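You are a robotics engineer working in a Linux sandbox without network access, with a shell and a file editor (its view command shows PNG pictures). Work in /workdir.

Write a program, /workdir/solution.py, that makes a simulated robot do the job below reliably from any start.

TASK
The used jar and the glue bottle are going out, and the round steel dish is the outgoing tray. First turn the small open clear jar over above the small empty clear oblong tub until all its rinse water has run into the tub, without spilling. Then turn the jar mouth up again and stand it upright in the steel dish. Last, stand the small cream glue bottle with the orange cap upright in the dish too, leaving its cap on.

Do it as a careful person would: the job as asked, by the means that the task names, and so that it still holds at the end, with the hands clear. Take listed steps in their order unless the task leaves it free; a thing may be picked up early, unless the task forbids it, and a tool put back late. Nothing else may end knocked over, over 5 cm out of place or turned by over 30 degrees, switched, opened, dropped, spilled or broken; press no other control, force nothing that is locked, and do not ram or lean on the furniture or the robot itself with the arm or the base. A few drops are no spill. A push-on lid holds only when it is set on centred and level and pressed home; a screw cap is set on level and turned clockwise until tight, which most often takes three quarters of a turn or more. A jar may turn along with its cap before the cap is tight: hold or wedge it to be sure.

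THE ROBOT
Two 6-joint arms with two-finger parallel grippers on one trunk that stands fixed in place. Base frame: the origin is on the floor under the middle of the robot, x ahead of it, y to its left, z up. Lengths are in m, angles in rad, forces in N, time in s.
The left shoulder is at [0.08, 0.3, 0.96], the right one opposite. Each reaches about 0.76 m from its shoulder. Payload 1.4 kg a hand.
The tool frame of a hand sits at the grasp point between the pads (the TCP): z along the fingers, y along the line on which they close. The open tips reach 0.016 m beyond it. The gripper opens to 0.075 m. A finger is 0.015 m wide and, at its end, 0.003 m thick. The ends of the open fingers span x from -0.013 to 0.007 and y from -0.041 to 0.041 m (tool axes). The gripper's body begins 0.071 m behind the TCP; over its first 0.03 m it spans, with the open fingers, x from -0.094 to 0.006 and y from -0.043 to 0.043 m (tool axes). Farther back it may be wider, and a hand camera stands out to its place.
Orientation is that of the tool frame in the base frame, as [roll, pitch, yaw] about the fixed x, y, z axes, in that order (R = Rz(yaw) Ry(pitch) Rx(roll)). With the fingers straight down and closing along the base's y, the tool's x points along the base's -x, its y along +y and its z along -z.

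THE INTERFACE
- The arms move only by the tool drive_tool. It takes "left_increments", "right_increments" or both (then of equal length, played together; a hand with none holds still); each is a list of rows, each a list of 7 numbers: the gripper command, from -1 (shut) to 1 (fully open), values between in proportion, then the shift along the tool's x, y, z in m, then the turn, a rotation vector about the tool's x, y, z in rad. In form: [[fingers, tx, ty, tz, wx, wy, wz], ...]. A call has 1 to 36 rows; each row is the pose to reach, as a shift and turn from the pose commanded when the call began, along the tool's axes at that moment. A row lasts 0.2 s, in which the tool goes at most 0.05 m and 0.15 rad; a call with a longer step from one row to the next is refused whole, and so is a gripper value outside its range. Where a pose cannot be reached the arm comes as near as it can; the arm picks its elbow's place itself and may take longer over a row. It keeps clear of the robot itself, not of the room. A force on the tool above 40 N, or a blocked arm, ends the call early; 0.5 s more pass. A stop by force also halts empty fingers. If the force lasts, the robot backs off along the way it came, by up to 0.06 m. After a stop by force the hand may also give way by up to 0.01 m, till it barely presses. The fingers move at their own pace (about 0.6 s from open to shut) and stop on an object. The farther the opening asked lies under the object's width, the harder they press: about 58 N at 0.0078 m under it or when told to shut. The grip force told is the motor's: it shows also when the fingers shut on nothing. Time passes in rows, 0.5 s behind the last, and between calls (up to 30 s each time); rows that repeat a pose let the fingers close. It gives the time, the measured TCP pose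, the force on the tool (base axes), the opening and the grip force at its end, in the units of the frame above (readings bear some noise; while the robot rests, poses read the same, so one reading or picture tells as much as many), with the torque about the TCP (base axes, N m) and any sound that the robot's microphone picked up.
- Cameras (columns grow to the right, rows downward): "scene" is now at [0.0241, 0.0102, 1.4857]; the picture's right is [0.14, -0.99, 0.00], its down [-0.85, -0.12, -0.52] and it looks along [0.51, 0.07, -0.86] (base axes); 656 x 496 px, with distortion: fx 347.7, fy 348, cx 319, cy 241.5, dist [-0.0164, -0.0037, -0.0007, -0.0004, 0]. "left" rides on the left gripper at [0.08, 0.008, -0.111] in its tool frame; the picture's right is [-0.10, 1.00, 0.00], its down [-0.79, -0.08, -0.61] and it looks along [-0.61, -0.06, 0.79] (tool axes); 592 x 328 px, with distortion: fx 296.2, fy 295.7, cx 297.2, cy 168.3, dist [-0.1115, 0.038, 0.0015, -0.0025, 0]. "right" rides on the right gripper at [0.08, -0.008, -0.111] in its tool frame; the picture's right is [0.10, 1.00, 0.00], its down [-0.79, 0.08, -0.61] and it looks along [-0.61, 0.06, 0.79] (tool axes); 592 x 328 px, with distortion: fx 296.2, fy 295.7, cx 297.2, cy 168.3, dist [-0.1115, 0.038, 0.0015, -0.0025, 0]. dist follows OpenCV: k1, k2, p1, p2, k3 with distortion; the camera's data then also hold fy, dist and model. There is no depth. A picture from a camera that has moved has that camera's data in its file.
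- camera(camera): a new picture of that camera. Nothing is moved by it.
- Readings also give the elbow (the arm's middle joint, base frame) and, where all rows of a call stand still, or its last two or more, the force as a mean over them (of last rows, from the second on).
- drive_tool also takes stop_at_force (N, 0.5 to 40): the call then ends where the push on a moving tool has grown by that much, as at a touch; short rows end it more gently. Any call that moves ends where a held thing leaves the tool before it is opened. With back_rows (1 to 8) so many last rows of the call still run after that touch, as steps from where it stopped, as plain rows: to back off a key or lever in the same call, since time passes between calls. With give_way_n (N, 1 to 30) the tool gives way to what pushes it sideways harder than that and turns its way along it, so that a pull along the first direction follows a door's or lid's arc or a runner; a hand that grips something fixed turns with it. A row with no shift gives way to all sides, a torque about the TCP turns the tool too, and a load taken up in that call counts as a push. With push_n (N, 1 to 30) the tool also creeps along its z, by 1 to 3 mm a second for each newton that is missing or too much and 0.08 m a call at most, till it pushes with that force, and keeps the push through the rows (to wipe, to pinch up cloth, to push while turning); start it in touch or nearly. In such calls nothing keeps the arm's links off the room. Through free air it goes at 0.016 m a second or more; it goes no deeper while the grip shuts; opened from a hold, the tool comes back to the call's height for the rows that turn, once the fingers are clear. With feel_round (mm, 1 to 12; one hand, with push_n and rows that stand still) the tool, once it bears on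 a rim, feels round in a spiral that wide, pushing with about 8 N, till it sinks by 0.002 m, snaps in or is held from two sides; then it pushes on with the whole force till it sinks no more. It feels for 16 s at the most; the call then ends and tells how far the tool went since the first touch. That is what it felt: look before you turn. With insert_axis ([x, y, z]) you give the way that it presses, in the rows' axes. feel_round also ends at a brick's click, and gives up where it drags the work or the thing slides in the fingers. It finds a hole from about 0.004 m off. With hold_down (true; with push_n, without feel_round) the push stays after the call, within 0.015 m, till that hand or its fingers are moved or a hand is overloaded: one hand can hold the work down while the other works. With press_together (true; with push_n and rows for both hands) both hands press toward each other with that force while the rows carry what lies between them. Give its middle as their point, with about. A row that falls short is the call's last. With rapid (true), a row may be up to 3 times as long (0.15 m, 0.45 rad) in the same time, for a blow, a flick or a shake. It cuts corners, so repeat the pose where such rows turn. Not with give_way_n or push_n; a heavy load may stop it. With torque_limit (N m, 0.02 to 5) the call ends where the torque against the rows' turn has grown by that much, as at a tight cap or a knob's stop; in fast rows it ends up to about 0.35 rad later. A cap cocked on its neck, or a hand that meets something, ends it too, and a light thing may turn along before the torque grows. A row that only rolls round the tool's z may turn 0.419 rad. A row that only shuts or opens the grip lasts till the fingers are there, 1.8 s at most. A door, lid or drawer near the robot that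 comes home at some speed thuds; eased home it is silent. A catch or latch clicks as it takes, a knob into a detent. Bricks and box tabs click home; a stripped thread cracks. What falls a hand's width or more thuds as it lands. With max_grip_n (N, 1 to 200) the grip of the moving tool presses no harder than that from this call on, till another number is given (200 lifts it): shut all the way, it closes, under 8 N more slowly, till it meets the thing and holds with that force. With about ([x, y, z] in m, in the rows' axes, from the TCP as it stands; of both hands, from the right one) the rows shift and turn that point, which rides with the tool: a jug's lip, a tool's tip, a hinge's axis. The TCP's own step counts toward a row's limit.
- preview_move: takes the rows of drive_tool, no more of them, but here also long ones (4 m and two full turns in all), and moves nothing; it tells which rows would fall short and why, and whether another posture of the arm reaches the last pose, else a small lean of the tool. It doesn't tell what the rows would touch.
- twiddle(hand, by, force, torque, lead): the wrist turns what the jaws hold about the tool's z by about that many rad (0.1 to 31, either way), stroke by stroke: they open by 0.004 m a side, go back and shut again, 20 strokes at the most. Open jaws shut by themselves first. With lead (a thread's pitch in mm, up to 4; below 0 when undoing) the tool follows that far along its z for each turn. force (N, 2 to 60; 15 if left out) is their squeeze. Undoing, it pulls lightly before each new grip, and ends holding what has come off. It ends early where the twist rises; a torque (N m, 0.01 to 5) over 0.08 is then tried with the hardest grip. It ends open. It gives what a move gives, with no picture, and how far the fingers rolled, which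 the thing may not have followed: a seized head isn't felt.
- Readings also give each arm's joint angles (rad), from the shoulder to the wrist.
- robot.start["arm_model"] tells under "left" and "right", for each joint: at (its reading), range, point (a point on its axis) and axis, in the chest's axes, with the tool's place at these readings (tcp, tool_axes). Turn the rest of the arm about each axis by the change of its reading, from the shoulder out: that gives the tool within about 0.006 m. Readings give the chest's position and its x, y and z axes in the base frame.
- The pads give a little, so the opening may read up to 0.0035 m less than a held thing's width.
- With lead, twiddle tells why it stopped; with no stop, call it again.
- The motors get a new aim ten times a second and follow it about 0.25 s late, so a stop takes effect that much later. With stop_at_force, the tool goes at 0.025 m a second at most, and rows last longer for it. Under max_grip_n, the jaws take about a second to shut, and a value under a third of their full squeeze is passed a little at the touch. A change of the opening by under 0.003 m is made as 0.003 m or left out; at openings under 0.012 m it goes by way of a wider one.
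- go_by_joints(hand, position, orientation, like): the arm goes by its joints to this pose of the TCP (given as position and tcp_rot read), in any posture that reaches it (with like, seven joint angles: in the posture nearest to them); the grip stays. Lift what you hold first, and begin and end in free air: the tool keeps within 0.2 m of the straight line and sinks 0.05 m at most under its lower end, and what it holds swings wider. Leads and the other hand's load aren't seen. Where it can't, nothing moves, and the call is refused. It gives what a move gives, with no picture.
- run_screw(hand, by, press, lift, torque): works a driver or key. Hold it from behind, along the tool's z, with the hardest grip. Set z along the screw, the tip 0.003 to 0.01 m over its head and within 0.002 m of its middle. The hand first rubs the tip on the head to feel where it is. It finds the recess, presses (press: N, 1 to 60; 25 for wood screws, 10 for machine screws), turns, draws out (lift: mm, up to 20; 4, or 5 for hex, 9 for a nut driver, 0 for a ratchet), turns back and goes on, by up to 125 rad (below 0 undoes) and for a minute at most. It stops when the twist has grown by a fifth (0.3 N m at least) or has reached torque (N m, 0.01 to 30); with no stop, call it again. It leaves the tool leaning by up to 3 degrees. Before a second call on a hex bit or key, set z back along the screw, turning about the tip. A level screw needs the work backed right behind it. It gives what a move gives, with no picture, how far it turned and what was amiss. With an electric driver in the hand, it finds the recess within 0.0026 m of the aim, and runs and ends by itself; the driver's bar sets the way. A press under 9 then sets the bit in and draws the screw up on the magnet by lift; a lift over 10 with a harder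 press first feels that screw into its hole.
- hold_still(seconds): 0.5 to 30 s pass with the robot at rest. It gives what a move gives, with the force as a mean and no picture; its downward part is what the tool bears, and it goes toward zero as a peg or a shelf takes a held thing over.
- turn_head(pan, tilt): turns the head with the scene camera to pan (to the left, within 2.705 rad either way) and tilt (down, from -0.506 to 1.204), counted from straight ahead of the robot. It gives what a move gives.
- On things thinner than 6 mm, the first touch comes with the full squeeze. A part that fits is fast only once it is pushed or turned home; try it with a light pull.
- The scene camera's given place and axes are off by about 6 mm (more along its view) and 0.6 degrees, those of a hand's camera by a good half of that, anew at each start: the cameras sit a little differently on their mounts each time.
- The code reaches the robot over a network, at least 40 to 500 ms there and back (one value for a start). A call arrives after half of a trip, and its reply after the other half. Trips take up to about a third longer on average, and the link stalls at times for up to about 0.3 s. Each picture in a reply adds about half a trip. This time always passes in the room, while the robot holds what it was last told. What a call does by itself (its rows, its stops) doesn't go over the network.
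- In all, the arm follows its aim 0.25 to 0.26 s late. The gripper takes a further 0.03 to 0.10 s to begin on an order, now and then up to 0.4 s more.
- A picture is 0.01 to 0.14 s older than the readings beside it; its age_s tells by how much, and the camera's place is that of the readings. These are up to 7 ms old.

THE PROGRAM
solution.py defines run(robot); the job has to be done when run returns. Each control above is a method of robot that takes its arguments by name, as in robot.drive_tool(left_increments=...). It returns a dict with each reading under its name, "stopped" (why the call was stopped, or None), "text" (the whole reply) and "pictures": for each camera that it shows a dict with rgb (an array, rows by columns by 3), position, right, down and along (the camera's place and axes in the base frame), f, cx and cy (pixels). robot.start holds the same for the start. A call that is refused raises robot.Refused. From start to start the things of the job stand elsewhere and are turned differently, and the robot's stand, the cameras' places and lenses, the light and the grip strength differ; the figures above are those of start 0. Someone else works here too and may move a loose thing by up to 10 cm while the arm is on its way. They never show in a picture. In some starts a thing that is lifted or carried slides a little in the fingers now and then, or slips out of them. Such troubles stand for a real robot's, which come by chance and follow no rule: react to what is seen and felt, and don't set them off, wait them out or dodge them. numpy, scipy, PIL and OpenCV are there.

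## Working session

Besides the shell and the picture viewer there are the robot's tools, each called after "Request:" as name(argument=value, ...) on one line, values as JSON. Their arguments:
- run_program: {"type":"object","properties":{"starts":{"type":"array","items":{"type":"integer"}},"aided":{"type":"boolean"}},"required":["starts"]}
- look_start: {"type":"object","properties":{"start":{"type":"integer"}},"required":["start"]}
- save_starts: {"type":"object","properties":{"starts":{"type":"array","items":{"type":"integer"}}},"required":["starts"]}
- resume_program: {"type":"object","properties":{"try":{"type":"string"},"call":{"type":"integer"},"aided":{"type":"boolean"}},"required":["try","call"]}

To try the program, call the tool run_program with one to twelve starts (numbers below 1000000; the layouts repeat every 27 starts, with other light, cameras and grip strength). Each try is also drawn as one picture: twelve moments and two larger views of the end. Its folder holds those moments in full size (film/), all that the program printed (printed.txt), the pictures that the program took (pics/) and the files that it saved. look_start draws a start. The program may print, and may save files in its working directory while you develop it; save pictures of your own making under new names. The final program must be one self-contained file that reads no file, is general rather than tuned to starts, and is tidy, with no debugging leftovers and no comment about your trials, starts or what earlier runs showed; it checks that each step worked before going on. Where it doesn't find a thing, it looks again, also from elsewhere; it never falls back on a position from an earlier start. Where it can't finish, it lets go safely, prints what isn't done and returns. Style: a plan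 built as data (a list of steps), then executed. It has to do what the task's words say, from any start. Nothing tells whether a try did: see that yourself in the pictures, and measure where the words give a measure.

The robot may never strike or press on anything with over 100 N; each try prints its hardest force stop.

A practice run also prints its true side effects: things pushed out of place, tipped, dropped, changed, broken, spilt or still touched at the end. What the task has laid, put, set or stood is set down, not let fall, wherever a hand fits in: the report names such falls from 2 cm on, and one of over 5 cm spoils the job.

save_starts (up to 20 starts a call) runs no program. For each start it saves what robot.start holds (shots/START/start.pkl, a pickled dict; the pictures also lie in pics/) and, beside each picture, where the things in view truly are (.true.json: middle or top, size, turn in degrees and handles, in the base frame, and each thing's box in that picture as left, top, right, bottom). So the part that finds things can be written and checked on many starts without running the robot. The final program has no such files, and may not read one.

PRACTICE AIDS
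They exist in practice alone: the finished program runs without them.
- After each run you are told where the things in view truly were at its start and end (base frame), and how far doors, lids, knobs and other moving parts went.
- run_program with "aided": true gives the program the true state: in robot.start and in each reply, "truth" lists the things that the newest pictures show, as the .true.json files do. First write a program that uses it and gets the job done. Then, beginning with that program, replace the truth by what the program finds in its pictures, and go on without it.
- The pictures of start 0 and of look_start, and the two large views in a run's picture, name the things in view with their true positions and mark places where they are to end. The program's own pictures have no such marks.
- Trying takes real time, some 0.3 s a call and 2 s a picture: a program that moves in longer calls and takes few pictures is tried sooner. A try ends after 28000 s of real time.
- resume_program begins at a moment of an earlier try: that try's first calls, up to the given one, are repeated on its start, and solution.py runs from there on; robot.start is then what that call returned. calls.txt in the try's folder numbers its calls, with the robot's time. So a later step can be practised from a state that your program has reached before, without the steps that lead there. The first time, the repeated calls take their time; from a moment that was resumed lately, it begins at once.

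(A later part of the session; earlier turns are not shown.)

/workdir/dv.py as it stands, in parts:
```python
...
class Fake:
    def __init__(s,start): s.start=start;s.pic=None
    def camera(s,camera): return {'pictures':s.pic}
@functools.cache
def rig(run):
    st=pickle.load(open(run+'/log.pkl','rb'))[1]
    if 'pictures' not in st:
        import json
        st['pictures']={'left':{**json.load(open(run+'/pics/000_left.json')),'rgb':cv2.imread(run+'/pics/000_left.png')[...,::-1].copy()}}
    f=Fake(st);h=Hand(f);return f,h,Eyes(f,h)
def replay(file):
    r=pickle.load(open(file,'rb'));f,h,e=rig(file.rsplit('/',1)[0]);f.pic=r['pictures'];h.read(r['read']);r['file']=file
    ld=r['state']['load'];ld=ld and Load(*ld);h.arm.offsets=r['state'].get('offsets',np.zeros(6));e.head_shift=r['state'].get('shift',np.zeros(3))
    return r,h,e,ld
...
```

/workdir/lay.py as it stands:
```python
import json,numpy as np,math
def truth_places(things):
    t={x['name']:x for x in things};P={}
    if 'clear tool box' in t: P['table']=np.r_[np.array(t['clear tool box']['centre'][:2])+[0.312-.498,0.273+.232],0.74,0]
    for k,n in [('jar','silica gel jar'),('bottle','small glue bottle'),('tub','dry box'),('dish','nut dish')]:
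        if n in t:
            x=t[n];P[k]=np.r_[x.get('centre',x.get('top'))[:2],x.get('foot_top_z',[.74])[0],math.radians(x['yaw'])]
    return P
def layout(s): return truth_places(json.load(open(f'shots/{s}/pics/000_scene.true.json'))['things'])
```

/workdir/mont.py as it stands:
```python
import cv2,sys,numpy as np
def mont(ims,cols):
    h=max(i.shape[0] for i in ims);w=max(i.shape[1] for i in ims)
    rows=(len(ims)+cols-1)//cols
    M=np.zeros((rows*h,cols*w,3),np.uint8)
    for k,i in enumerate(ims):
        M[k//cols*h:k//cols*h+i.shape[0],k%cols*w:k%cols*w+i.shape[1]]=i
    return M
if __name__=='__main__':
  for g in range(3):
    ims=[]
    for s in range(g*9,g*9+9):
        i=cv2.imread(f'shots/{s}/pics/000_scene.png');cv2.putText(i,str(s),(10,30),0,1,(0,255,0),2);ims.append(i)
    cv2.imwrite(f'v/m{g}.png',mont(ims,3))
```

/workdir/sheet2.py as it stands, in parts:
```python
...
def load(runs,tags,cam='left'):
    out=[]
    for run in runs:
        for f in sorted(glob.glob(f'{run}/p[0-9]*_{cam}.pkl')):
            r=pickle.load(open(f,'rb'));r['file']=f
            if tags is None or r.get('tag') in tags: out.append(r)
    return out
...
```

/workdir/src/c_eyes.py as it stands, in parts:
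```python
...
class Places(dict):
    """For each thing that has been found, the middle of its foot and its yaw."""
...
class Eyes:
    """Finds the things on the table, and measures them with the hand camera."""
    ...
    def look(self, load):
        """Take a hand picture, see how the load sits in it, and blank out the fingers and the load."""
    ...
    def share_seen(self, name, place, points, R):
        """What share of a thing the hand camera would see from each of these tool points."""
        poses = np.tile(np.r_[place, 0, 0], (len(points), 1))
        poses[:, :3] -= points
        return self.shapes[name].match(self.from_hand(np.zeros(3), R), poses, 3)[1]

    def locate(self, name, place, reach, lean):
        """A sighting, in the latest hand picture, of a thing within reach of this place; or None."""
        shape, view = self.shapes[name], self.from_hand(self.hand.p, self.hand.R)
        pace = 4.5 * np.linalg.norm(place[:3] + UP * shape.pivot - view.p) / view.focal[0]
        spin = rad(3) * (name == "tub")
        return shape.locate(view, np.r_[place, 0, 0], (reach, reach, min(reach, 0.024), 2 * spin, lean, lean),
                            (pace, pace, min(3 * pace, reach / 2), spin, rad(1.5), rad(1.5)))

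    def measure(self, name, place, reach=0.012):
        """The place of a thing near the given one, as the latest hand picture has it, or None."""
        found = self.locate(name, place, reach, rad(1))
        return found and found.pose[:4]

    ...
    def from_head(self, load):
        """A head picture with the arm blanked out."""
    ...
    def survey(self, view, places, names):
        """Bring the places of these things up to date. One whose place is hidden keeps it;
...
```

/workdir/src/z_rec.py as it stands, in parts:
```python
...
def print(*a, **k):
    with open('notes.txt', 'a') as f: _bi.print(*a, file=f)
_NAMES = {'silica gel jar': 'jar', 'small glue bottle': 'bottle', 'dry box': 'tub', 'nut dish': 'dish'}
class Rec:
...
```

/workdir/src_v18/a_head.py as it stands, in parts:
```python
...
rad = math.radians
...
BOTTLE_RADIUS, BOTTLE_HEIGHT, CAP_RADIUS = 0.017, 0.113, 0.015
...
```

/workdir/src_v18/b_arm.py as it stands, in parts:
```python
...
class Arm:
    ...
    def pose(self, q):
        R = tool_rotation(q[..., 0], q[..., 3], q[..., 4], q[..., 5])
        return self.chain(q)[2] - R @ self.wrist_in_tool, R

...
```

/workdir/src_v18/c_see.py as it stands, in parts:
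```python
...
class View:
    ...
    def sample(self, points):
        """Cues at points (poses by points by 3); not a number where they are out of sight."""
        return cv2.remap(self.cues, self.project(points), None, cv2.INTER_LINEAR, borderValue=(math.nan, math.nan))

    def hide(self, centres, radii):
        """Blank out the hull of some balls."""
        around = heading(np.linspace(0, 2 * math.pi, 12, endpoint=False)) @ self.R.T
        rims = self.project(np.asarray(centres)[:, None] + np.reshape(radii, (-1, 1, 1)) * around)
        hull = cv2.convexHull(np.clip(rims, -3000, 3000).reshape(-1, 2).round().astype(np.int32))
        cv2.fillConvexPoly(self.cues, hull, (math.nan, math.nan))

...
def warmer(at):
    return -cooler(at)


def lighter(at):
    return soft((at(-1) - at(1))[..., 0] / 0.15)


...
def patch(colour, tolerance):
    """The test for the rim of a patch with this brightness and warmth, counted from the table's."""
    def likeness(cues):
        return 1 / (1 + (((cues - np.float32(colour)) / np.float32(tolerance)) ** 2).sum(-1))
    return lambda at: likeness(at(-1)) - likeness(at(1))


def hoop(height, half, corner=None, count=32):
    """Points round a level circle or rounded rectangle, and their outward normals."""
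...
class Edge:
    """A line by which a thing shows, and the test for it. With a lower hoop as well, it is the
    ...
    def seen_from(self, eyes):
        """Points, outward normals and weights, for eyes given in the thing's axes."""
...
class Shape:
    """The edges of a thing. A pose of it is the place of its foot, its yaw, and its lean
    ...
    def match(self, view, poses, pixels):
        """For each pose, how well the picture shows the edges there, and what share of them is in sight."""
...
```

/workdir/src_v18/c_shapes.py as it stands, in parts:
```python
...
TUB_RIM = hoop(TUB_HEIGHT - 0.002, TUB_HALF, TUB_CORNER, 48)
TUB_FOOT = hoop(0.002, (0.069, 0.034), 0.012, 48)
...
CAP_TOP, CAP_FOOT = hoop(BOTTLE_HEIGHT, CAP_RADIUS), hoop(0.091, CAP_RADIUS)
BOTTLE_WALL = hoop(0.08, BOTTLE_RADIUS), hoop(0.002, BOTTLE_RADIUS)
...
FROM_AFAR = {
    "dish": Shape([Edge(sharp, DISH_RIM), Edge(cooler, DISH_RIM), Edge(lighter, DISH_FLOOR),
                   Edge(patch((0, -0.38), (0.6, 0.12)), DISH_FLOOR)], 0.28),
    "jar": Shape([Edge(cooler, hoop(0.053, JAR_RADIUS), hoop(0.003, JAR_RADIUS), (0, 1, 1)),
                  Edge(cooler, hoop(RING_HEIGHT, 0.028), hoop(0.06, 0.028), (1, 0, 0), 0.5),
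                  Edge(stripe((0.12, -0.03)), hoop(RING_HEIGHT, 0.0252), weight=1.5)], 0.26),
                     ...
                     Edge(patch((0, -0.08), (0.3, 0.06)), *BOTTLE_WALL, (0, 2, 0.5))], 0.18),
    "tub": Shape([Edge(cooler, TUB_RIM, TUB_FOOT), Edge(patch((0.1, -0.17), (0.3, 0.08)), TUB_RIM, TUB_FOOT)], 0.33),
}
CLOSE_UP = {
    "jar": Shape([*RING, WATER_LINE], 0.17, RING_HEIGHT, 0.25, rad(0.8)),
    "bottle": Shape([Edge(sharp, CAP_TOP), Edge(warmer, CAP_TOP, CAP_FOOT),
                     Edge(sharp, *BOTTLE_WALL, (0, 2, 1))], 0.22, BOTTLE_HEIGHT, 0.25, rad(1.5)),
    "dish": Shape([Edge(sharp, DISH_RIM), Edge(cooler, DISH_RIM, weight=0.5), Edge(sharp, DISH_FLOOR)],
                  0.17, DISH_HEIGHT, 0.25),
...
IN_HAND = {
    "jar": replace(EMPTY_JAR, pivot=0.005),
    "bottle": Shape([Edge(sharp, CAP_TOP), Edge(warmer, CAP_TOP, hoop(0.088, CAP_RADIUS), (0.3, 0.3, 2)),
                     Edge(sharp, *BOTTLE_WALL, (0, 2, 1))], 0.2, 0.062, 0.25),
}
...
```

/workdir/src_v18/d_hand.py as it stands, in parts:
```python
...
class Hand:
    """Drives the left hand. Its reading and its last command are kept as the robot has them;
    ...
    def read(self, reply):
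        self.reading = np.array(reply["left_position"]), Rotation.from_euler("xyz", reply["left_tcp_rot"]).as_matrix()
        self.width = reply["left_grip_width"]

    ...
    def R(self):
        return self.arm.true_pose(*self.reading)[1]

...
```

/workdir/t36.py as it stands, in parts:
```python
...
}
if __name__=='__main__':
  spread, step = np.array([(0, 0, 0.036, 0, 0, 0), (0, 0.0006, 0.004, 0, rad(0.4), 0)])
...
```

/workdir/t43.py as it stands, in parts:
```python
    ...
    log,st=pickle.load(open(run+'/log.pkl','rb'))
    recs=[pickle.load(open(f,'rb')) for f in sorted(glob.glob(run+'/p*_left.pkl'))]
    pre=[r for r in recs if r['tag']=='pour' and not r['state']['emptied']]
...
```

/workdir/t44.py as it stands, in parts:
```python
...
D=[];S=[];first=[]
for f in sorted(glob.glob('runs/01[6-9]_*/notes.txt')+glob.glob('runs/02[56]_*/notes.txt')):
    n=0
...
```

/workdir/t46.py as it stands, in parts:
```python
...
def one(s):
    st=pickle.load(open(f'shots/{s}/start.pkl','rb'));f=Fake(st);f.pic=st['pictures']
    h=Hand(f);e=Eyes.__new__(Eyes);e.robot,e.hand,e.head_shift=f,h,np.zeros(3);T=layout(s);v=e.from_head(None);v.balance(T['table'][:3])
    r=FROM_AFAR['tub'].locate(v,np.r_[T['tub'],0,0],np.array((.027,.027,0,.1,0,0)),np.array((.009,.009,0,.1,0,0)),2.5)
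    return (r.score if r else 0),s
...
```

View /workdir/v/a.png

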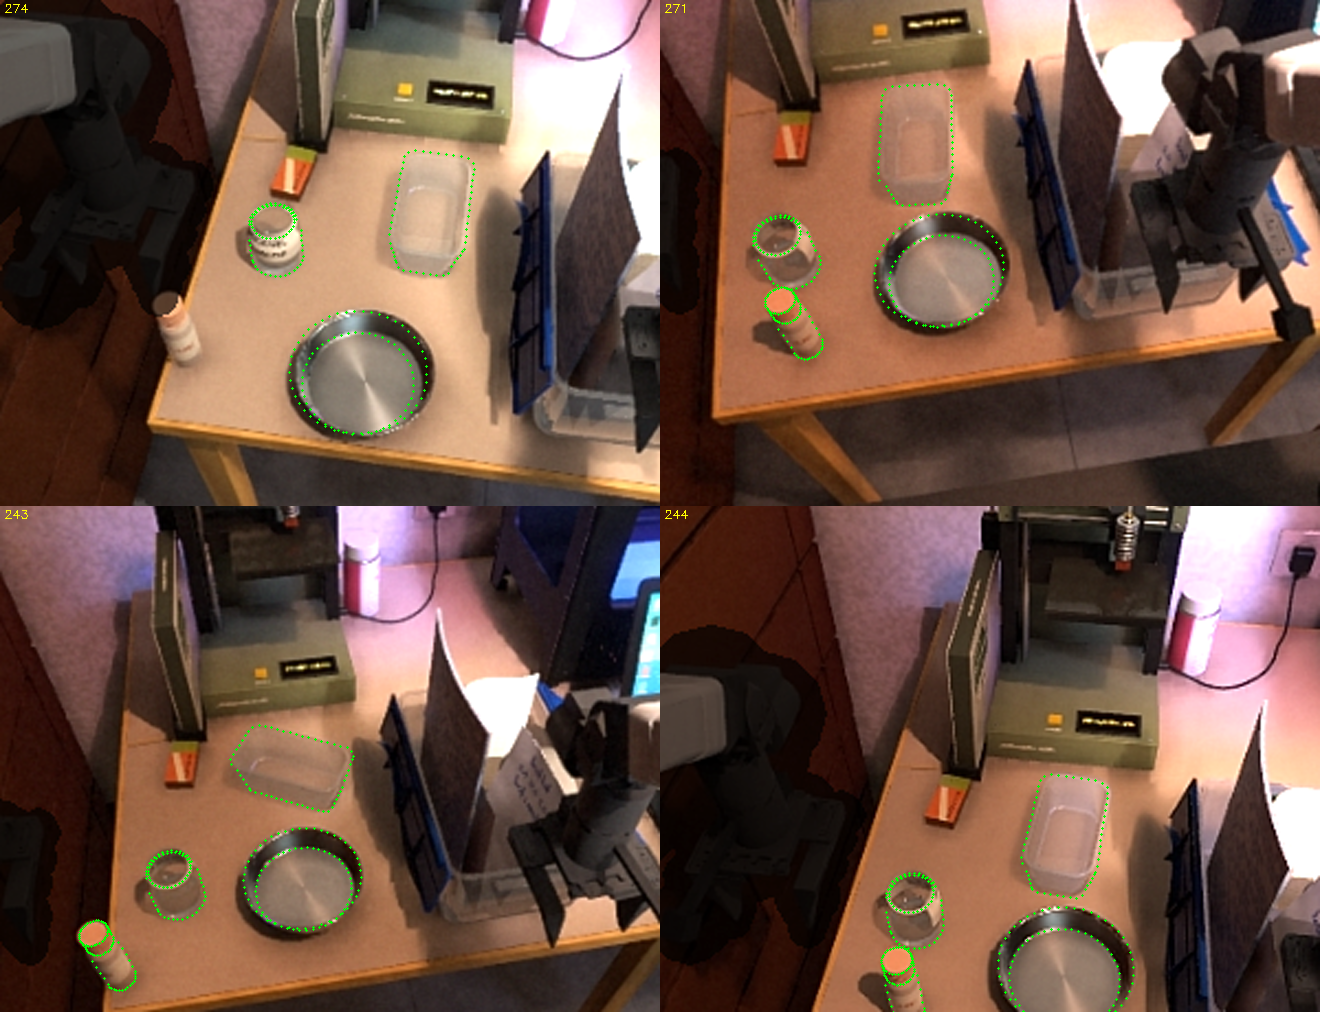

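```bash
cd /workdir && cat > t47.py <<'EOF'
from dv import *
from lay import layout
def prep(s):
    st=pickle.load(open(f'shots/{s}/start.pkl','rb'));f=Fake(st);f.pic=st['pictures']
    h=Hand(f);e=Eyes.__new__(Eyes);e.robot,e.hand,e.head_shift=f,h,np.zeros(3);T=layout(s);v=e.from_head(None)
    P=Places();e.survey(v,P,['dish','jar','bottle'])
    return v,P,T
def one(s):
    v,P,T=prep(s);sh=replace(FROM_AFAR['tub'],least=-9);step=np.array((0.009, 0.009, 0, rad(11), 0, 0))
    r=sh.locate(v,np.r_[T['tub'],0,0],np.array((.027,.027,0,.1,0,0)),step,2.5)
    parts=[Shape([e],0).match(v,r.pose[None],1.5)[0][0] for e in sh.edges]
    pts,n,w=sh.edges[1].seen_from(((v.p-r.foot)@r.R)[None]);pts=r.foot+pts[0]@r.R.T;n=n[0]@r.R.T
    ins=np.nanmedian(v.sample((pts-.004*n)[None])[0],0);out=np.nanmedian(v.sample((pts+.004*n)[None])[0],0)
    v.hide(r.foot+np.vstack([TUB_RIM[0],TUB_FOOT[0]])@r.R.T,0.004)
    fp=sh.locate(v,np.r_[P['table'][:3]+(.22,-.19,0),0,0,0],(.22,.19,0,rad(85),0,0),step,2.5)
    return s,r.score,fp.score,*parts,*ins,*out
if __name__=='__main__':
    from multiprocessing import Pool
    A=np.array(Pool(2).map(one,list(range(0,60))+list(range(200,280))));np.save('v/tub.npy',A)
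    print(A[np.argsort(A[:,1])[:10]]);print('median',np.median(A,0));print('false',np.sort(A[:,2])[::-1][:10],np.median(A[:,2]))
EOF
export OMP_NUM_THREADS=1 OPENBLAS_NUM_THREADS=1; time python3 t47.py
```

```text
[[271.      0.344   0.257   0.605   0.083   0.096  -0.232   0.137  -0.125]
 [243.      0.389   0.214   0.557   0.221   0.017  -0.182   0.047  -0.106]
 [244.      0.39    0.249   0.666   0.115   0.115  -0.234   0.18   -0.076]
 [ 43.      0.4     0.269   0.548   0.252  -0.075  -0.184  -0.042  -0.094]
 [ 16.      0.403   0.259   0.507   0.3    -0.086  -0.168  -0.08   -0.062]
 [232.      0.404   0.269   0.569   0.238  -0.079  -0.198  -0.042  -0.093]
 [277.      0.413   0.217   0.585   0.241   0.022  -0.197   0.084  -0.103]
 [259.      0.423   0.261   0.546   0.299  -0.035  -0.182  -0.034  -0.086]
 [223.      0.428   0.27    0.581   0.276   0.041  -0.183   0.071  -0.108]
 [230.      0.43    0.227   0.668   0.193   0.027  -0.212  -0.01   -0.091]]
median [209.5     0.509   0.245   0.638   0.394   0.014  -0.172   0.026  -0.064]
false [0.296 0.282 0.281 0.28  0.277 0.276 0.273 0.27  0.27  0.269] 0.24497188177714446
real	2m50.158s
user	5m2.512s
sys	0m22.308s
```

```bash
cd /workdir && cat > t48.py <<'EOF'
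from t47 import *
V=[((0.05,-0.19),(0.3,0.08)),((0.05,-0.205),(0.3,0.09)),((0.05,-0.22),(0.3,0.10))]
def one(s):
    v,P,T=prep(s);step=np.array((0.009, 0.009, 0, rad(11), 0, 0));o=[s]
    shs=[Shape([FROM_AFAR['tub'].edges[0],Edge(patch(*a),TUB_RIM,TUB_FOOT)],-9) for a in V]
    rs=[sh.locate(v,np.r_[T['tub'],0,0],np.array((.027,.027,0,.1,0,0)),step,2.5) for sh in shs];r=rs[0]
    v.hide(r.foot+np.vstack([TUB_RIM[0],TUB_FOOT[0]])@r.R.T,0.004)
    return o+[r.score for r in rs]+[sh.locate(v,np.r_[P['table'][:3]+(.22,-.19,0),0,0,0],(.22,.19,0,rad(85),0,0),step,2.5).score for sh in shs]
from multiprocessing import Pool
A=np.array(Pool(2).map(one,list(range(0,60))+list(range(200,280))))
for k,a in enumerate(V): print(a,'true',np.sort(A[:,1+k])[:5],np.median(A[:,1+k]).round(2),'false',np.sort(A[:,4+k])[::-1][:5],np.median(A[:,4+k]).round(2))
EOF
export OMP_NUM_THREADS=1 OPENBLAS_NUM_THREADS=1; time python3 t48.py
```

```text
((0.05, -0.19), (0.3, 0.08)) true [0.418 0.433 0.436 0.439 0.444] 0.54 false [0.293 0.29  0.28  0.279 0.278] 0.24
((0.05, -0.205), (0.3, 0.09)) true [0.414 0.442 0.448 0.451 0.456] 0.53 false [0.306 0.287 0.279 0.277 0.276] 0.25
((0.05, -0.22), (0.3, 0.1)) true [0.411 0.443 0.443 0.449 0.452] 0.53 false [0.285 0.281 0.275 0.274 0.274] 0.25
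real	5m44.455s
user	10m7.820s
sys	0m53.398s
```

```bash
cd /workdir && sed -i 's/Edge(patch((0.1, -0.17), (0.3, 0.08)), TUB_RIM, TUB_FOOT)\], 0.33),/Edge(patch((0.05, -0.2), (0.3, 0.09)), TUB_RIM, TUB_FOOT)], 0.33),/' src/c_shapes.py && grep -n '"tub"' src/c_shapes.py && cat > t49.py <<'EOF'
import re,glob,numpy as np,collections
S=collections.defaultdict(list)
for f in sorted(glob.glob('runs/01[6-9]_*/notes.txt')+glob.glob('runs/02[567]_*/notes.txt')):
    for l in open(f):
        m=re.match(r'\s+\d+ (p\d+) (\S+)\s+(\w+) sc (\S+) (NONE)?',l)
        if m: S[(m[2].split('/')[-1].split(':')[0] if m[2]!='pour' else 'pour',m[3])].append((float(m[4]),f[5:-10].replace('start','')+'/'+m[1]+('!' if m[5] else '')))
for k,v in sorted(S.items()):
    v.sort();print(k,len(v),'median',v[len(v)//2][0],v[:9])
EOF
python3 t49.py
```

```text
25:    "tub": Shape([Edge(cooler, TUB_RIM, TUB_FOOT), Edge(patch((0.05, -0.2), (0.3, 0.09)), TUB_RIM, TUB_FOOT)], 0.33),
33:    "tub": Shape([Edge(cooler, TUB_RIM, TUB_FOOT), Edge(sharp, TUB_RIM), Edge(sharp, TUB_FOOT, weight=0.5)],
('come_down', 'bottle') 216 median 0.42 [(0.07, '027_170/p037!'), (0.2, '027_166/p036!'), (0.24, '019_120/p024'), (0.24, '025_132/p025'), (0.25, '017_19/p024'), (0.25, '017_19/p025'), (0.26, '025_134/p024'), (0.27, '016_12/p024'), (0.27, '016_5/p025')]
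('come_down', 'dish') 297 median 0.34 [(0.12, '027_163/p024!'), (0.13, '027_170/p026!'), (0.26, '017_20/p019'), (0.26, '018_20/p017'), (0.26, '025_124/p018'), (0.26, '026_144/p019'), (0.27, '017_22/p017'), (0.27, '017_24/p017'), (0.27, '025_132/p017')]
('come_down', 'jar') 203 median 0.39 [(0.03, '027_166/p004!'), (0.05, '027_164/p004!'), (0.07, '027_167/p004!'), (0.07, '027_170/p004!'), (0.29, '025_134/p006'), (0.3, '019_114/p006'), (0.31, '017_4/p006'), (0.31, '025_125/p007'), (0.31, '027_163/p009')]
('confirm', 'bottle') 55 median 0.46 [(0.23, '016_8/p035!'), (0.32, '019_115/p042'), (0.32, '027_164/p046'), (0.33, '017_19/p035'), (0.33, '018_11/p034'), (0.35, '017_23/p034'), (0.35, '027_166/p051'), (0.36, '019_116/p042'), (0.36, '025_134/p032')]
('confirm', 'dish') 100 median 0.42 [(0.29, '017_4/p033'), (0.32, '017_26/p032'), (0.32, '025_124/p034'), (0.32, '026_157/p032'), (0.33, '019_111/p032'), (0.33, '025_131/p034'), (0.33, '027_166/p051'), (0.34, '019_115/p042'), (0.34, '025_132/p033')]
('confirm', 'jar') 104 median 0.38 [(0.24, '027_167/p034'), (0.25, '016_17/p021'), (0.25, '016_5/p020'), (0.26, '016_8/p019'), (0.26, '019_115/p021'), (0.26, '026_142/p019'), (0.27, '026_138/p019'), (0.28, '019_113/p019'), (0.29, '017_26/p019')]
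('find', 'dish') 9 median 0.41 [(0.4, '017_25/p030'), (0.4, '017_25/p032'), (0.4, '017_25/p034'), (0.41, '017_25/p018'), (0.41, '017_25/p022'), (0.41, '017_25/p042'), (0.42, '017_25/p020'), (0.44, '017_25/p044'), (0.44, '017_25/p046')]
('find', 'jar') 9 median 0.11 [(0.09, '017_25/p018!'), (0.1, '017_25/p030!'), (0.1, '017_25/p032!'), (0.1, '017_25/p046!'), (0.11, '017_25/p020!'), (0.11, '017_25/p034!'), (0.11, '017_25/p042!'), (0.11, '017_25/p044!'), (0.12, '017_25/p022!')]
('pour', 'tub') 61 median 0.31 [(0.11, '027_167/p021!'), (0.19, '027_163/p014!'), (0.19, '027_170/p017!'), (0.2, '027_170/p015'), (0.21, '027_166/p015'), (0.24, '017_22/p013'), (0.24, '019_122/p011'), (0.26, '017_15/p011'), (0.26, '017_23/p011')]
('sight', 'bottle') 70 median 0.45 [(0.17, '027_170/p040!'), (0.19, '027_170/p044!'), (0.21, '027_170/p042!'), (0.22, '027_166/p033!'), (0.25, '027_166/p035'), (0.27, '026_144/p023'), (0.29, '017_9/p021'), (0.32, '026_138/p021'), (0.34, '019_108/p042')]
('sight', 'dish') 121 median 0.43 [(0.27, '025_127/p020'), (0.31, '016_12/p034'), (0.32, '016_8/p038'), (0.35, '019_116/p036'), (0.35, '027_164/p040'), (0.36, '019_115/p037'), (0.37, '016_12/p014'), (0.37, '016_12/p027'), (0.37, '019_111/p027')]
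('sight', 'jar') 68 median 0.37 [(0.16, '027_163/p003!'), (0.26, '027_163/p005'), (0.32, '019_120/p003'), (0.33, '026_142/p003'), (0.34, '017_20/p003'), (0.34, '018_20/p003'), (0.34, '019_114/p003'), (0.34, '025_133/p003'), (0.35, '017_26/p003')]
('sight', 'tub') 65 median 0.36 [(0.29, '016_8/p009'), (0.29, '019_108/p009'), (0.29, '026_138/p009'), (0.29, '026_157/p009'), (0.3, '019_111/p009'), (0.3, '027_164/p017'), (0.31, '017_20/p009'), (0.31, '025_130/p017'), (0.31, '027_163/p012')]
```

```bash
cd /workdir && cat dm.py; export OMP_NUM_THREADS=1 OPENBLAS_NUM_THREADS=1; python3 dm.py bottle 019_start120/p024 025_start132/p025 017_start19/p024 025_start134/p024 026_start144/p023 017_start9/p021
```

```text
"""draw the close-up fit of a thing"""
from dv import *
name=sys.argv[1];ims=[]
for f in sys.argv[2:]:
    f=glob.glob('runs/'+f+'*')[0];r,h,e,ld=replay(f);e.look(ld);v=e.from_hand(h.p,h.R)
    s=e.locate(name,r['state']['places'][name],.03,rad(1));S=CLOSE_UP[name]
    c=v.project(s.foot+UP*S.pivot*.6);w=110;x0=int(np.clip(c[0]-w,0,592-2*w));y0=int(np.clip(c[1]-w,0,328-2*w))
    print(f,round(s.score,2))
    ims.append(draw(r['pictures']['left'],v,[(S,s.foot,s.R,(0,255,0))],(x0,y0,x0+2*w,y0+2*w),2.2,f[5:-9]))
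cv2.imwrite('v/a.png',np.vstack([np.hstack(ims[i:i+3]+[ims[0]*0]*(3-len(ims[i:i+3]))) for i in range(0,len(ims),3)]))
runs/019_start120/p024_left.pkl 0.23
runs/025_start132/p025_left.pkl 0.24
runs/017_start19/p024_left.pkl 0.25
runs/025_start134/p024_left.pkl 0.25
runs/026_start144/p023_left.pkl 0.28
runs/017_start9/p021_left.pkl 0.27
```

View /workdir/v/a.png

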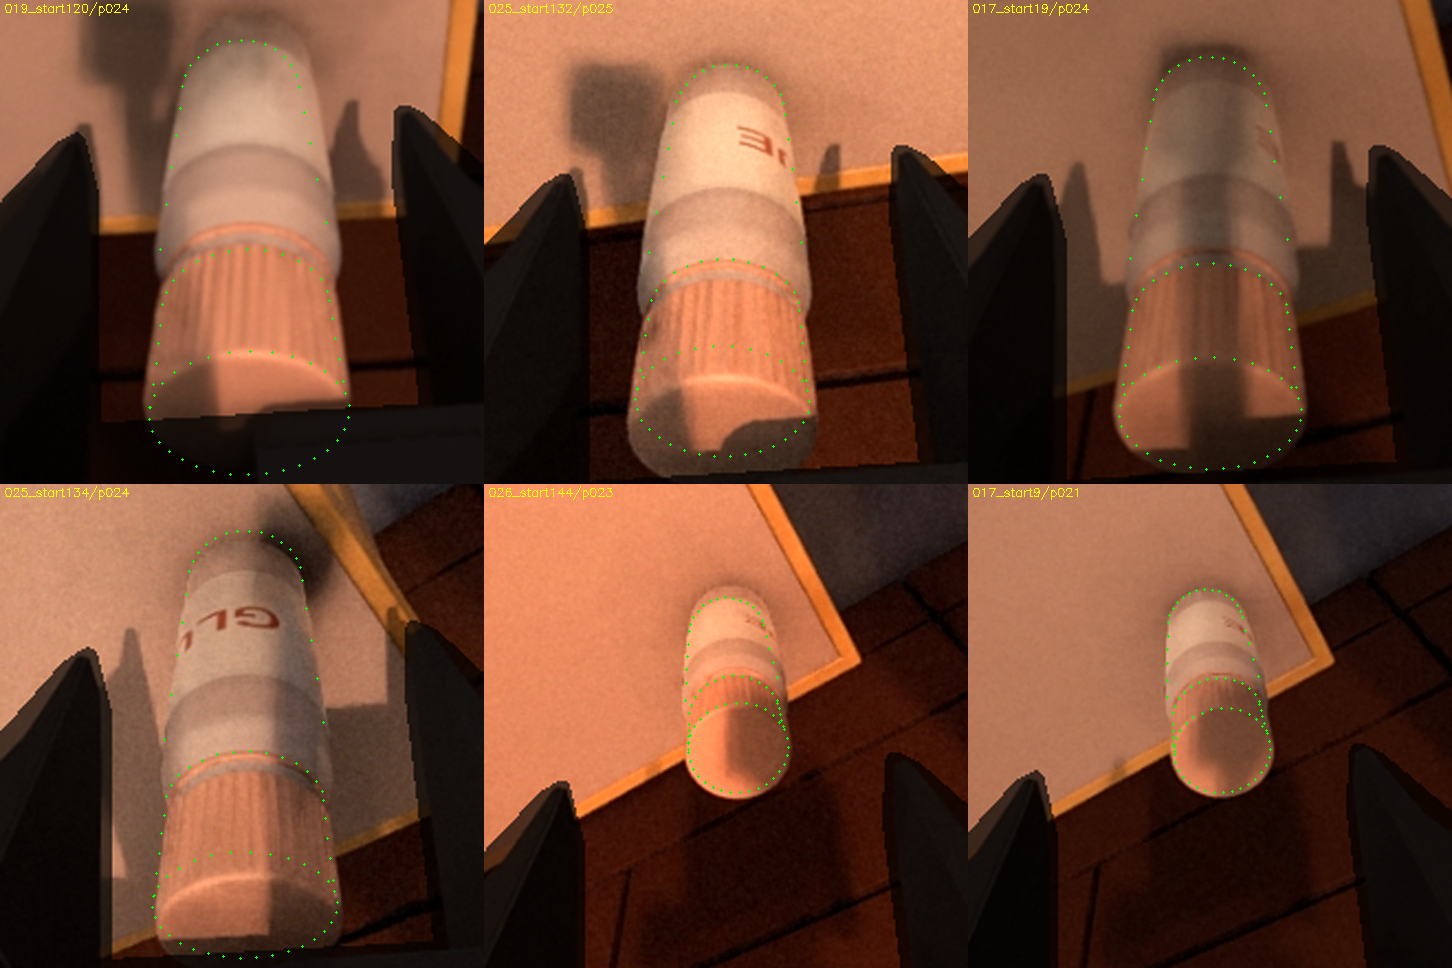

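```bash
cd /workdir && cat > t50.py <<'EOF'
from dv import *
B=CLOSE_UP['bottle'];RINGB=hoop(0.088,CAP_RADIUS)
V={'now':B.edges,
 'inhand':IN_HAND['bottle'].edges,
 'v2':[Edge(sharp,CAP_TOP),Edge(sharp,CAP_TOP,CAP_FOOT,(1,2,0),.5),Edge(warmer,CAP_TOP,RINGB,(0,0,1),.5),Edge(sharp,*BOTTLE_WALL,(0,2,1))],
 'v3':[Edge(sharp,CAP_TOP),Edge(lambda at:np.abs(warmer(at)),CAP_TOP,CAP_FOOT,(1,1,0),.5),Edge(warmer,CAP_TOP,RINGB,(0,0,1),.5),Edge(sharp,*BOTTLE_WALL,(0,2,1))],
 'v4':[Edge(sharp,CAP_TOP),Edge(lambda at:np.maximum(warmer(at),lighter(at)),CAP_TOP,CAP_FOOT,(1,1,0),.5),Edge(warmer,CAP_TOP,RINGB,(0,0,1),.5),Edge(sharp,*BOTTLE_WALL,(0,2,1))],
 'v5':[Edge(sharp,CAP_TOP),Edge(lambda at:np.maximum(warmer(at),lighter(at)),CAP_TOP,RINGB),Edge(sharp,*BOTTLE_WALL,(0,2,1))],
}
if len(sys.argv)>1: V={k:V[k] for k in sys.argv[1].split(',')}
def one(run):
    out=[]
    fs=sorted(glob.glob(run+'/p*_left.pkl'));last=pickle.load(open(fs[-1],'rb'))['state']
    for f in fs:
        r,h,e,ld=replay(f)
        if not r['tag'].startswith('take:bottle/') or ld: continue
        t=[t for t in r['truth'] if t['name']=='small glue bottle']
        if not t: continue
        e.look(None);place=np.r_[t[0]['centre'][:2],.74,0];big='sight' in r['tag'];row=[]
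        for k,ed in V.items():
            e.shapes['bottle']=replace(B,edges=ed,least=-9)
            s=e.locate('bottle',place,.05 if big else .014,rad(3 if big else 1))
            fp=e.locate('bottle',place+np.r_[h.R[:,1]*(1,1,0)*(.085 if big else .035),0],.05 if big else .012,rad(3 if big else 1)) 
            row.append(np.r_[s.score,fp.score,(s.pose[:3]-place[:3])*1000])
        out.append((f,big,np.array(row)))
    return out
from multiprocessing import Pool
runs=[r for r in sorted(glob.glob('runs/01[679]_*')+glob.glob('runs/02[56]_*')) if glob.glob(r+'/log.pkl')]
res=[o for o in Pool(2).map(one,runs) if o]
pickle.dump((list(V),res),open('v/bottle.pkl','wb'))
for i,k in enumerate(V):
    for big in (True,False):
        A=np.array([x[2][i] for o in res for x in o if x[1]==big])
        dev=np.array([x[2][i][2:]-np.median([y[2][i][2:] for y in o],0) for o in res for x in o if x[1]==big])
        print(k.ljust(7),'far ' if big else 'near',len(A),'low',np.sort(A[:,0])[:3].round(2),'med',np.median(A[:,0]).round(2),'false',np.sort(A[:,1])[::-1][:3].round(2),'z mean/sd/max',A[:,4].mean().round(1),A[:,4].std().round(1),np.abs(A[:,4]).max().round(),'scatter xy/z',np.sqrt((dev[:,:2]**2).sum(1).mean()).round(1),dev[:,2].std().round(1),'max',np.linalg.norm(dev[:,:2],axis=1).max().round(),'abs xy',np.sqrt((A[:,2:4]**2).sum(1).mean()).round(1))
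EOF
export OMP_NUM_THREADS=1 OPENBLAS_NUM_THREADS=1; time timeout 570 python3 t50.py
```

```text
real	9m30.010s
user	0m0.304s
sys	0m0.061s
```

```bash
cd /workdir && pkill -f t50.py; export OMP_NUM_THREADS=1 OPENBLAS_NUM_THREADS=1; cat > t51.py <<'EOF'
import sys;sys.argv=sys.argv[:1]
src=open('t50.py').read().split('from multiprocessing')[0];exec(src)
t=time.time();o=one('runs/026_start144');print(time.time()-t,len(o))
for x in o: print(x[0],x[2].round(2))
EOF
timeout 200 python3 t51.py; nproc; uptime
```

```text
17.7364182472229 4
runs/026_start144/p023_left.pkl [[  0.25   0.24   2.45  -0.78 -10.65]
 [  0.4    0.31   2.07   1.24  -9.79]
 [  0.43   0.22   1.9    0.05  -5.13]
 [  0.5    0.32   0.6   -1.85  -1.48]
 [  0.49   0.3    0.35  -1.92  -1.27]
 [  0.51   0.3    0.43  -1.88  -1.28]]
runs/026_start144/p024_left.pkl [[  0.3    0.21   2.81   2.69 -12.65]
 [  0.39   0.26   1.93   1.36  -9.12]
 [  0.44   0.22   1.67   1.51  -8.15]
 [  0.5    0.28   0.35  -0.86  -2.77]
 [  0.49   0.26   0.39  -0.78  -2.87]
 [  0.51   0.27   0.33  -0.83  -2.67]]
runs/026_start144/p025_left.pkl [[ 0.38  0.22  2.15  2.75 -8.98]
 [ 0.39  0.28 -1.39 -1.51 -2.79]
 [ 0.46  0.2  -0.28 -2.05 -1.29]
 [ 0.51  0.25 -0.31 -2.19 -1.24]
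 [ 0.5   0.23 -1.4  -2.32 -1.61]
 [ 0.52  0.23 -0.48 -2.33 -0.89]]
runs/026_start144/p026_left.pkl [[ 0.3   0.23  0.96  1.72 -6.01]
 [ 0.36  0.24 -0.69 -0.74 -4.34]
 [ 0.39  0.21 -0.83 -1.62 -3.26]
 [ 0.4   0.2  -1.26 -2.25 -2.62]
 [ 0.4   0.2  -1.04 -1.95 -2.98]
 [ 0.39  0.19 -1.32 -2.27 -2.46]]
1
 21:44:57 up  5:09,  0 users,  load average: 1.05, 1.63, 1.38
```

```bash
cd /workdir && export OMP_NUM_THREADS=1 OPENBLAS_NUM_THREADS=1; time python3 t50.py now,v2,v4,v5
```

```text
now     far  55 low [0.25 0.27 0.32] med 0.44 false [0.34 0.32 0.31] z mean/sd/max -4.3 5.6 19.0 scatter xy/z 1.7 3.3 max 5.0 abs xy 3.5
now     near 182 low [0.24 0.24 0.25] med 0.42 false [0.3  0.3  0.29] z mean/sd/max -3.2 4.5 16.0 scatter xy/z 2.2 3.6 max 11.0 abs xy 3.4
v2      far  55 low [0.38 0.38 0.39] med 0.46 false [0.29 0.28 0.28] z mean/sd/max -5.4 3.8 16.0 scatter xy/z 1.4 1.9 max 3.0 abs xy 2.8
v2      near 182 low [0.34 0.35 0.35] med 0.44 false [0.28 0.28 0.26] z mean/sd/max -3.0 2.8 11.0 scatter xy/z 1.5 2.7 max 5.0 abs xy 2.7
v4      far  55 low [0.43 0.43 0.43] med 0.5 false [0.35 0.35 0.34] z mean/sd/max -3.7 3.3 13.0 scatter xy/z 1.3 2.1 max 3.0 abs xy 2.7
v4      near 182 low [0.37 0.37 0.37] med 0.48 false [0.48 0.32 0.31] z mean/sd/max -2.6 2.4 10.0 scatter xy/z 1.3 2.2 max 4.0 abs xy 2.8
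v5      far  55 low [0.42 0.42 0.43] med 0.5 false [0.36 0.35 0.34] z mean/sd/max -3.9 3.3 12.0 scatter xy/z 1.3 2.1 max 4.0 abs xy 2.8
v5      near 182 low [0.35 0.36 0.36] med 0.48 false [0.31 0.31 0.31] z mean/sd/max -3.0 2.6 14.0 scatter xy/z 1.4 2.2 max 5.0 abs xy 2.8
real	6m38.289s
user	12m2.190s
sys	0m13.226s
```

```bash
cd /workdir && export OMP_NUM_THREADS=1 OPENBLAS_NUM_THREADS=1; cat > t52.py <<'EOF'
import sys;sys.argv=['x','now,v2,v5']
exec(open('t50.py').read().split('def one')[0])
def one(run):
    out=[]
    for f in sorted(glob.glob(run+'/p*_left.pkl'))[-3:]:
        r,h,e,ld=replay(f)
        if not r['tag'].startswith('stand:bottle/confirm'): continue
        e.look(None);S=r['state'];dish=e.measure('dish',S['places']['dish'],.02)
        if dish is None: continue
        row=[]
        for k,ed in V.items():
            e.shapes['bottle']=replace(B,edges=ed,least=-9)
            s=e.locate('bottle',dish+S['seats']['bottle'],.015,rad(1))
            fp=e.locate('bottle',dish+S['seats']['jar'],.015,rad(1))
            row+=[s.score,fp.score,e.share_seen('bottle',s.pose[:4],[h.p],h.R)[0]]
        out.append((f[5:-9],row))
    return out
from multiprocessing import Pool
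runs=[r for r in sorted(glob.glob('runs/01[679]_*')+glob.glob('runs/02[567]_*')) if glob.glob(r+'/log.pkl')]
res=sum(Pool(2).map(one,runs),[]);A=np.array([r for _,r in res])
for i,k in enumerate(V): print(k,len(A),'low',[(res[j][0],round(A[j,3*i],2),round(A[j,3*i+2],2)) for j in np.argsort(A[:,3*i])[:4]],'med',np.median(A[:,3*i]).round(2),'false',np.sort(A[:,3*i+1])[::-1][:3].round(2))
EOF
timeout 560 python3 t52.py | sed 's/np.float64//g'
```

```text
now 52 low [('016_start8/p035', (0.23), (0.52)), ('019_start115/p042', (0.32), (0.82)), ('027_start164/p046', (0.32), (0.81)), ('017_start19/p035', (0.33), (0.72))] med 0.46 false [0.36 0.31 0.29]
v2 52 low [('016_start8/p035', (0.22), (0.68)), ('017_start19/p035', (0.32), (0.72)), ('017_start23/p034', (0.33), (0.73)), ('019_start115/p042', (0.33), (0.8))] med 0.42 false [0.5  0.39 0.39]
v5 52 low [('016_start8/p035', (0.23), (0.64)), ('017_start19/p035', (0.35), (0.72)), ('027_start166/p051', (0.35), (0.65)), ('017_start23/p034', (0.36), (0.67))] med 0.48 false [0.4  0.39 0.38]
```

```bash
cd /workdir && export OMP_NUM_THREADS=1 OPENBLAS_NUM_THREADS=1; cat > t53.py <<'EOF'
import sys;sys.argv=['x','inhand,v2,v5']
exec(open('t50.py').read().split('def one')[0])
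H=IN_HAND['bottle'];sc=[];L=Shape.locate
def loc(self,*a,**k):
    s=L(self,*a,**k);sc.append(s and s.score);return s
Shape.locate=loc
def one(run):
    out=[]
    for f in sorted(glob.glob(run+'/p*_left.pkl'))[12:]:
        r,h,e,ld=replay(f)
        t=[t for t in r['truth'] if t['name']=='small glue bottle']
        if not ld or ld.name!='bottle' or not t: continue
        row=[]
        for k,ed in V.items():
            IN_HAND['bottle']=replace(H,edges=ed,least=-9);l=copy.deepcopy(ld);e.look(l)
            row+=[sc[-1],((h.p+h.R@(l.foot+.055*l.axis))[2]-t[0]['centre'][2])*1000]
        out.append((f[5:-9],row))
    return out
from multiprocessing import Pool
runs=[r for r in sorted(glob.glob('runs/01[679]_*')+glob.glob('runs/02[567]_*')) if glob.glob(r+'/log.pkl')]
res=sum(Pool(2).map(one,runs),[]);A=np.array([r for _,r in res])
for i,k in enumerate(V):
    E=A[:,2*i+1];print(k,len(A),'low',np.sort(A[:,2*i])[:5].round(2),'med',np.median(A[:,2*i]).round(2),'err mean/sd',E.mean().round(1),E.std().round(1),[(res[j][0],round(E[j]),round(A[j,2*i],2)) for j in np.argsort(-np.abs(E))[:5]])
EOF
timeout 570 python3 t53.py | sed 's/np.float64//g'
```

```text
inhand 291 low [0.21 0.25 0.25 0.25 0.26] med 0.37 err mean/sd -1.0 4.7 [('016_start12/p030', -18, (0.27)), ('016_start12/p028', -16, (0.21)), ('019_start122/p029', -13, (0.25)), ('019_start122/p030', -12, (0.25)), ('017_start9/p025', -11, (0.3))]
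v2 291 low [0.21 0.22 0.22 0.22 0.22] med 0.34 err mean/sd -1.0 4.9 [('016_start12/p032', -23, (0.25)), ('016_start12/p030', -18, (0.26)), ('016_start12/p028', -16, (0.21)), ('019_start122/p029', -13, (0.24)), ('026_start142/p038', -13, (0.25))]
v5 291 low [0.26 0.27 0.27 0.28 0.28] med 0.36 err mean/sd -1.4 5.5 [('019_start122/p032', -27, (0.28)), ('026_start142/p026', 22, (0.32)), ('016_start12/p030', -20, (0.32)), ('019_start120/p025', -18, (0.3)), ('026_start142/p036', -17, (0.3))]
```

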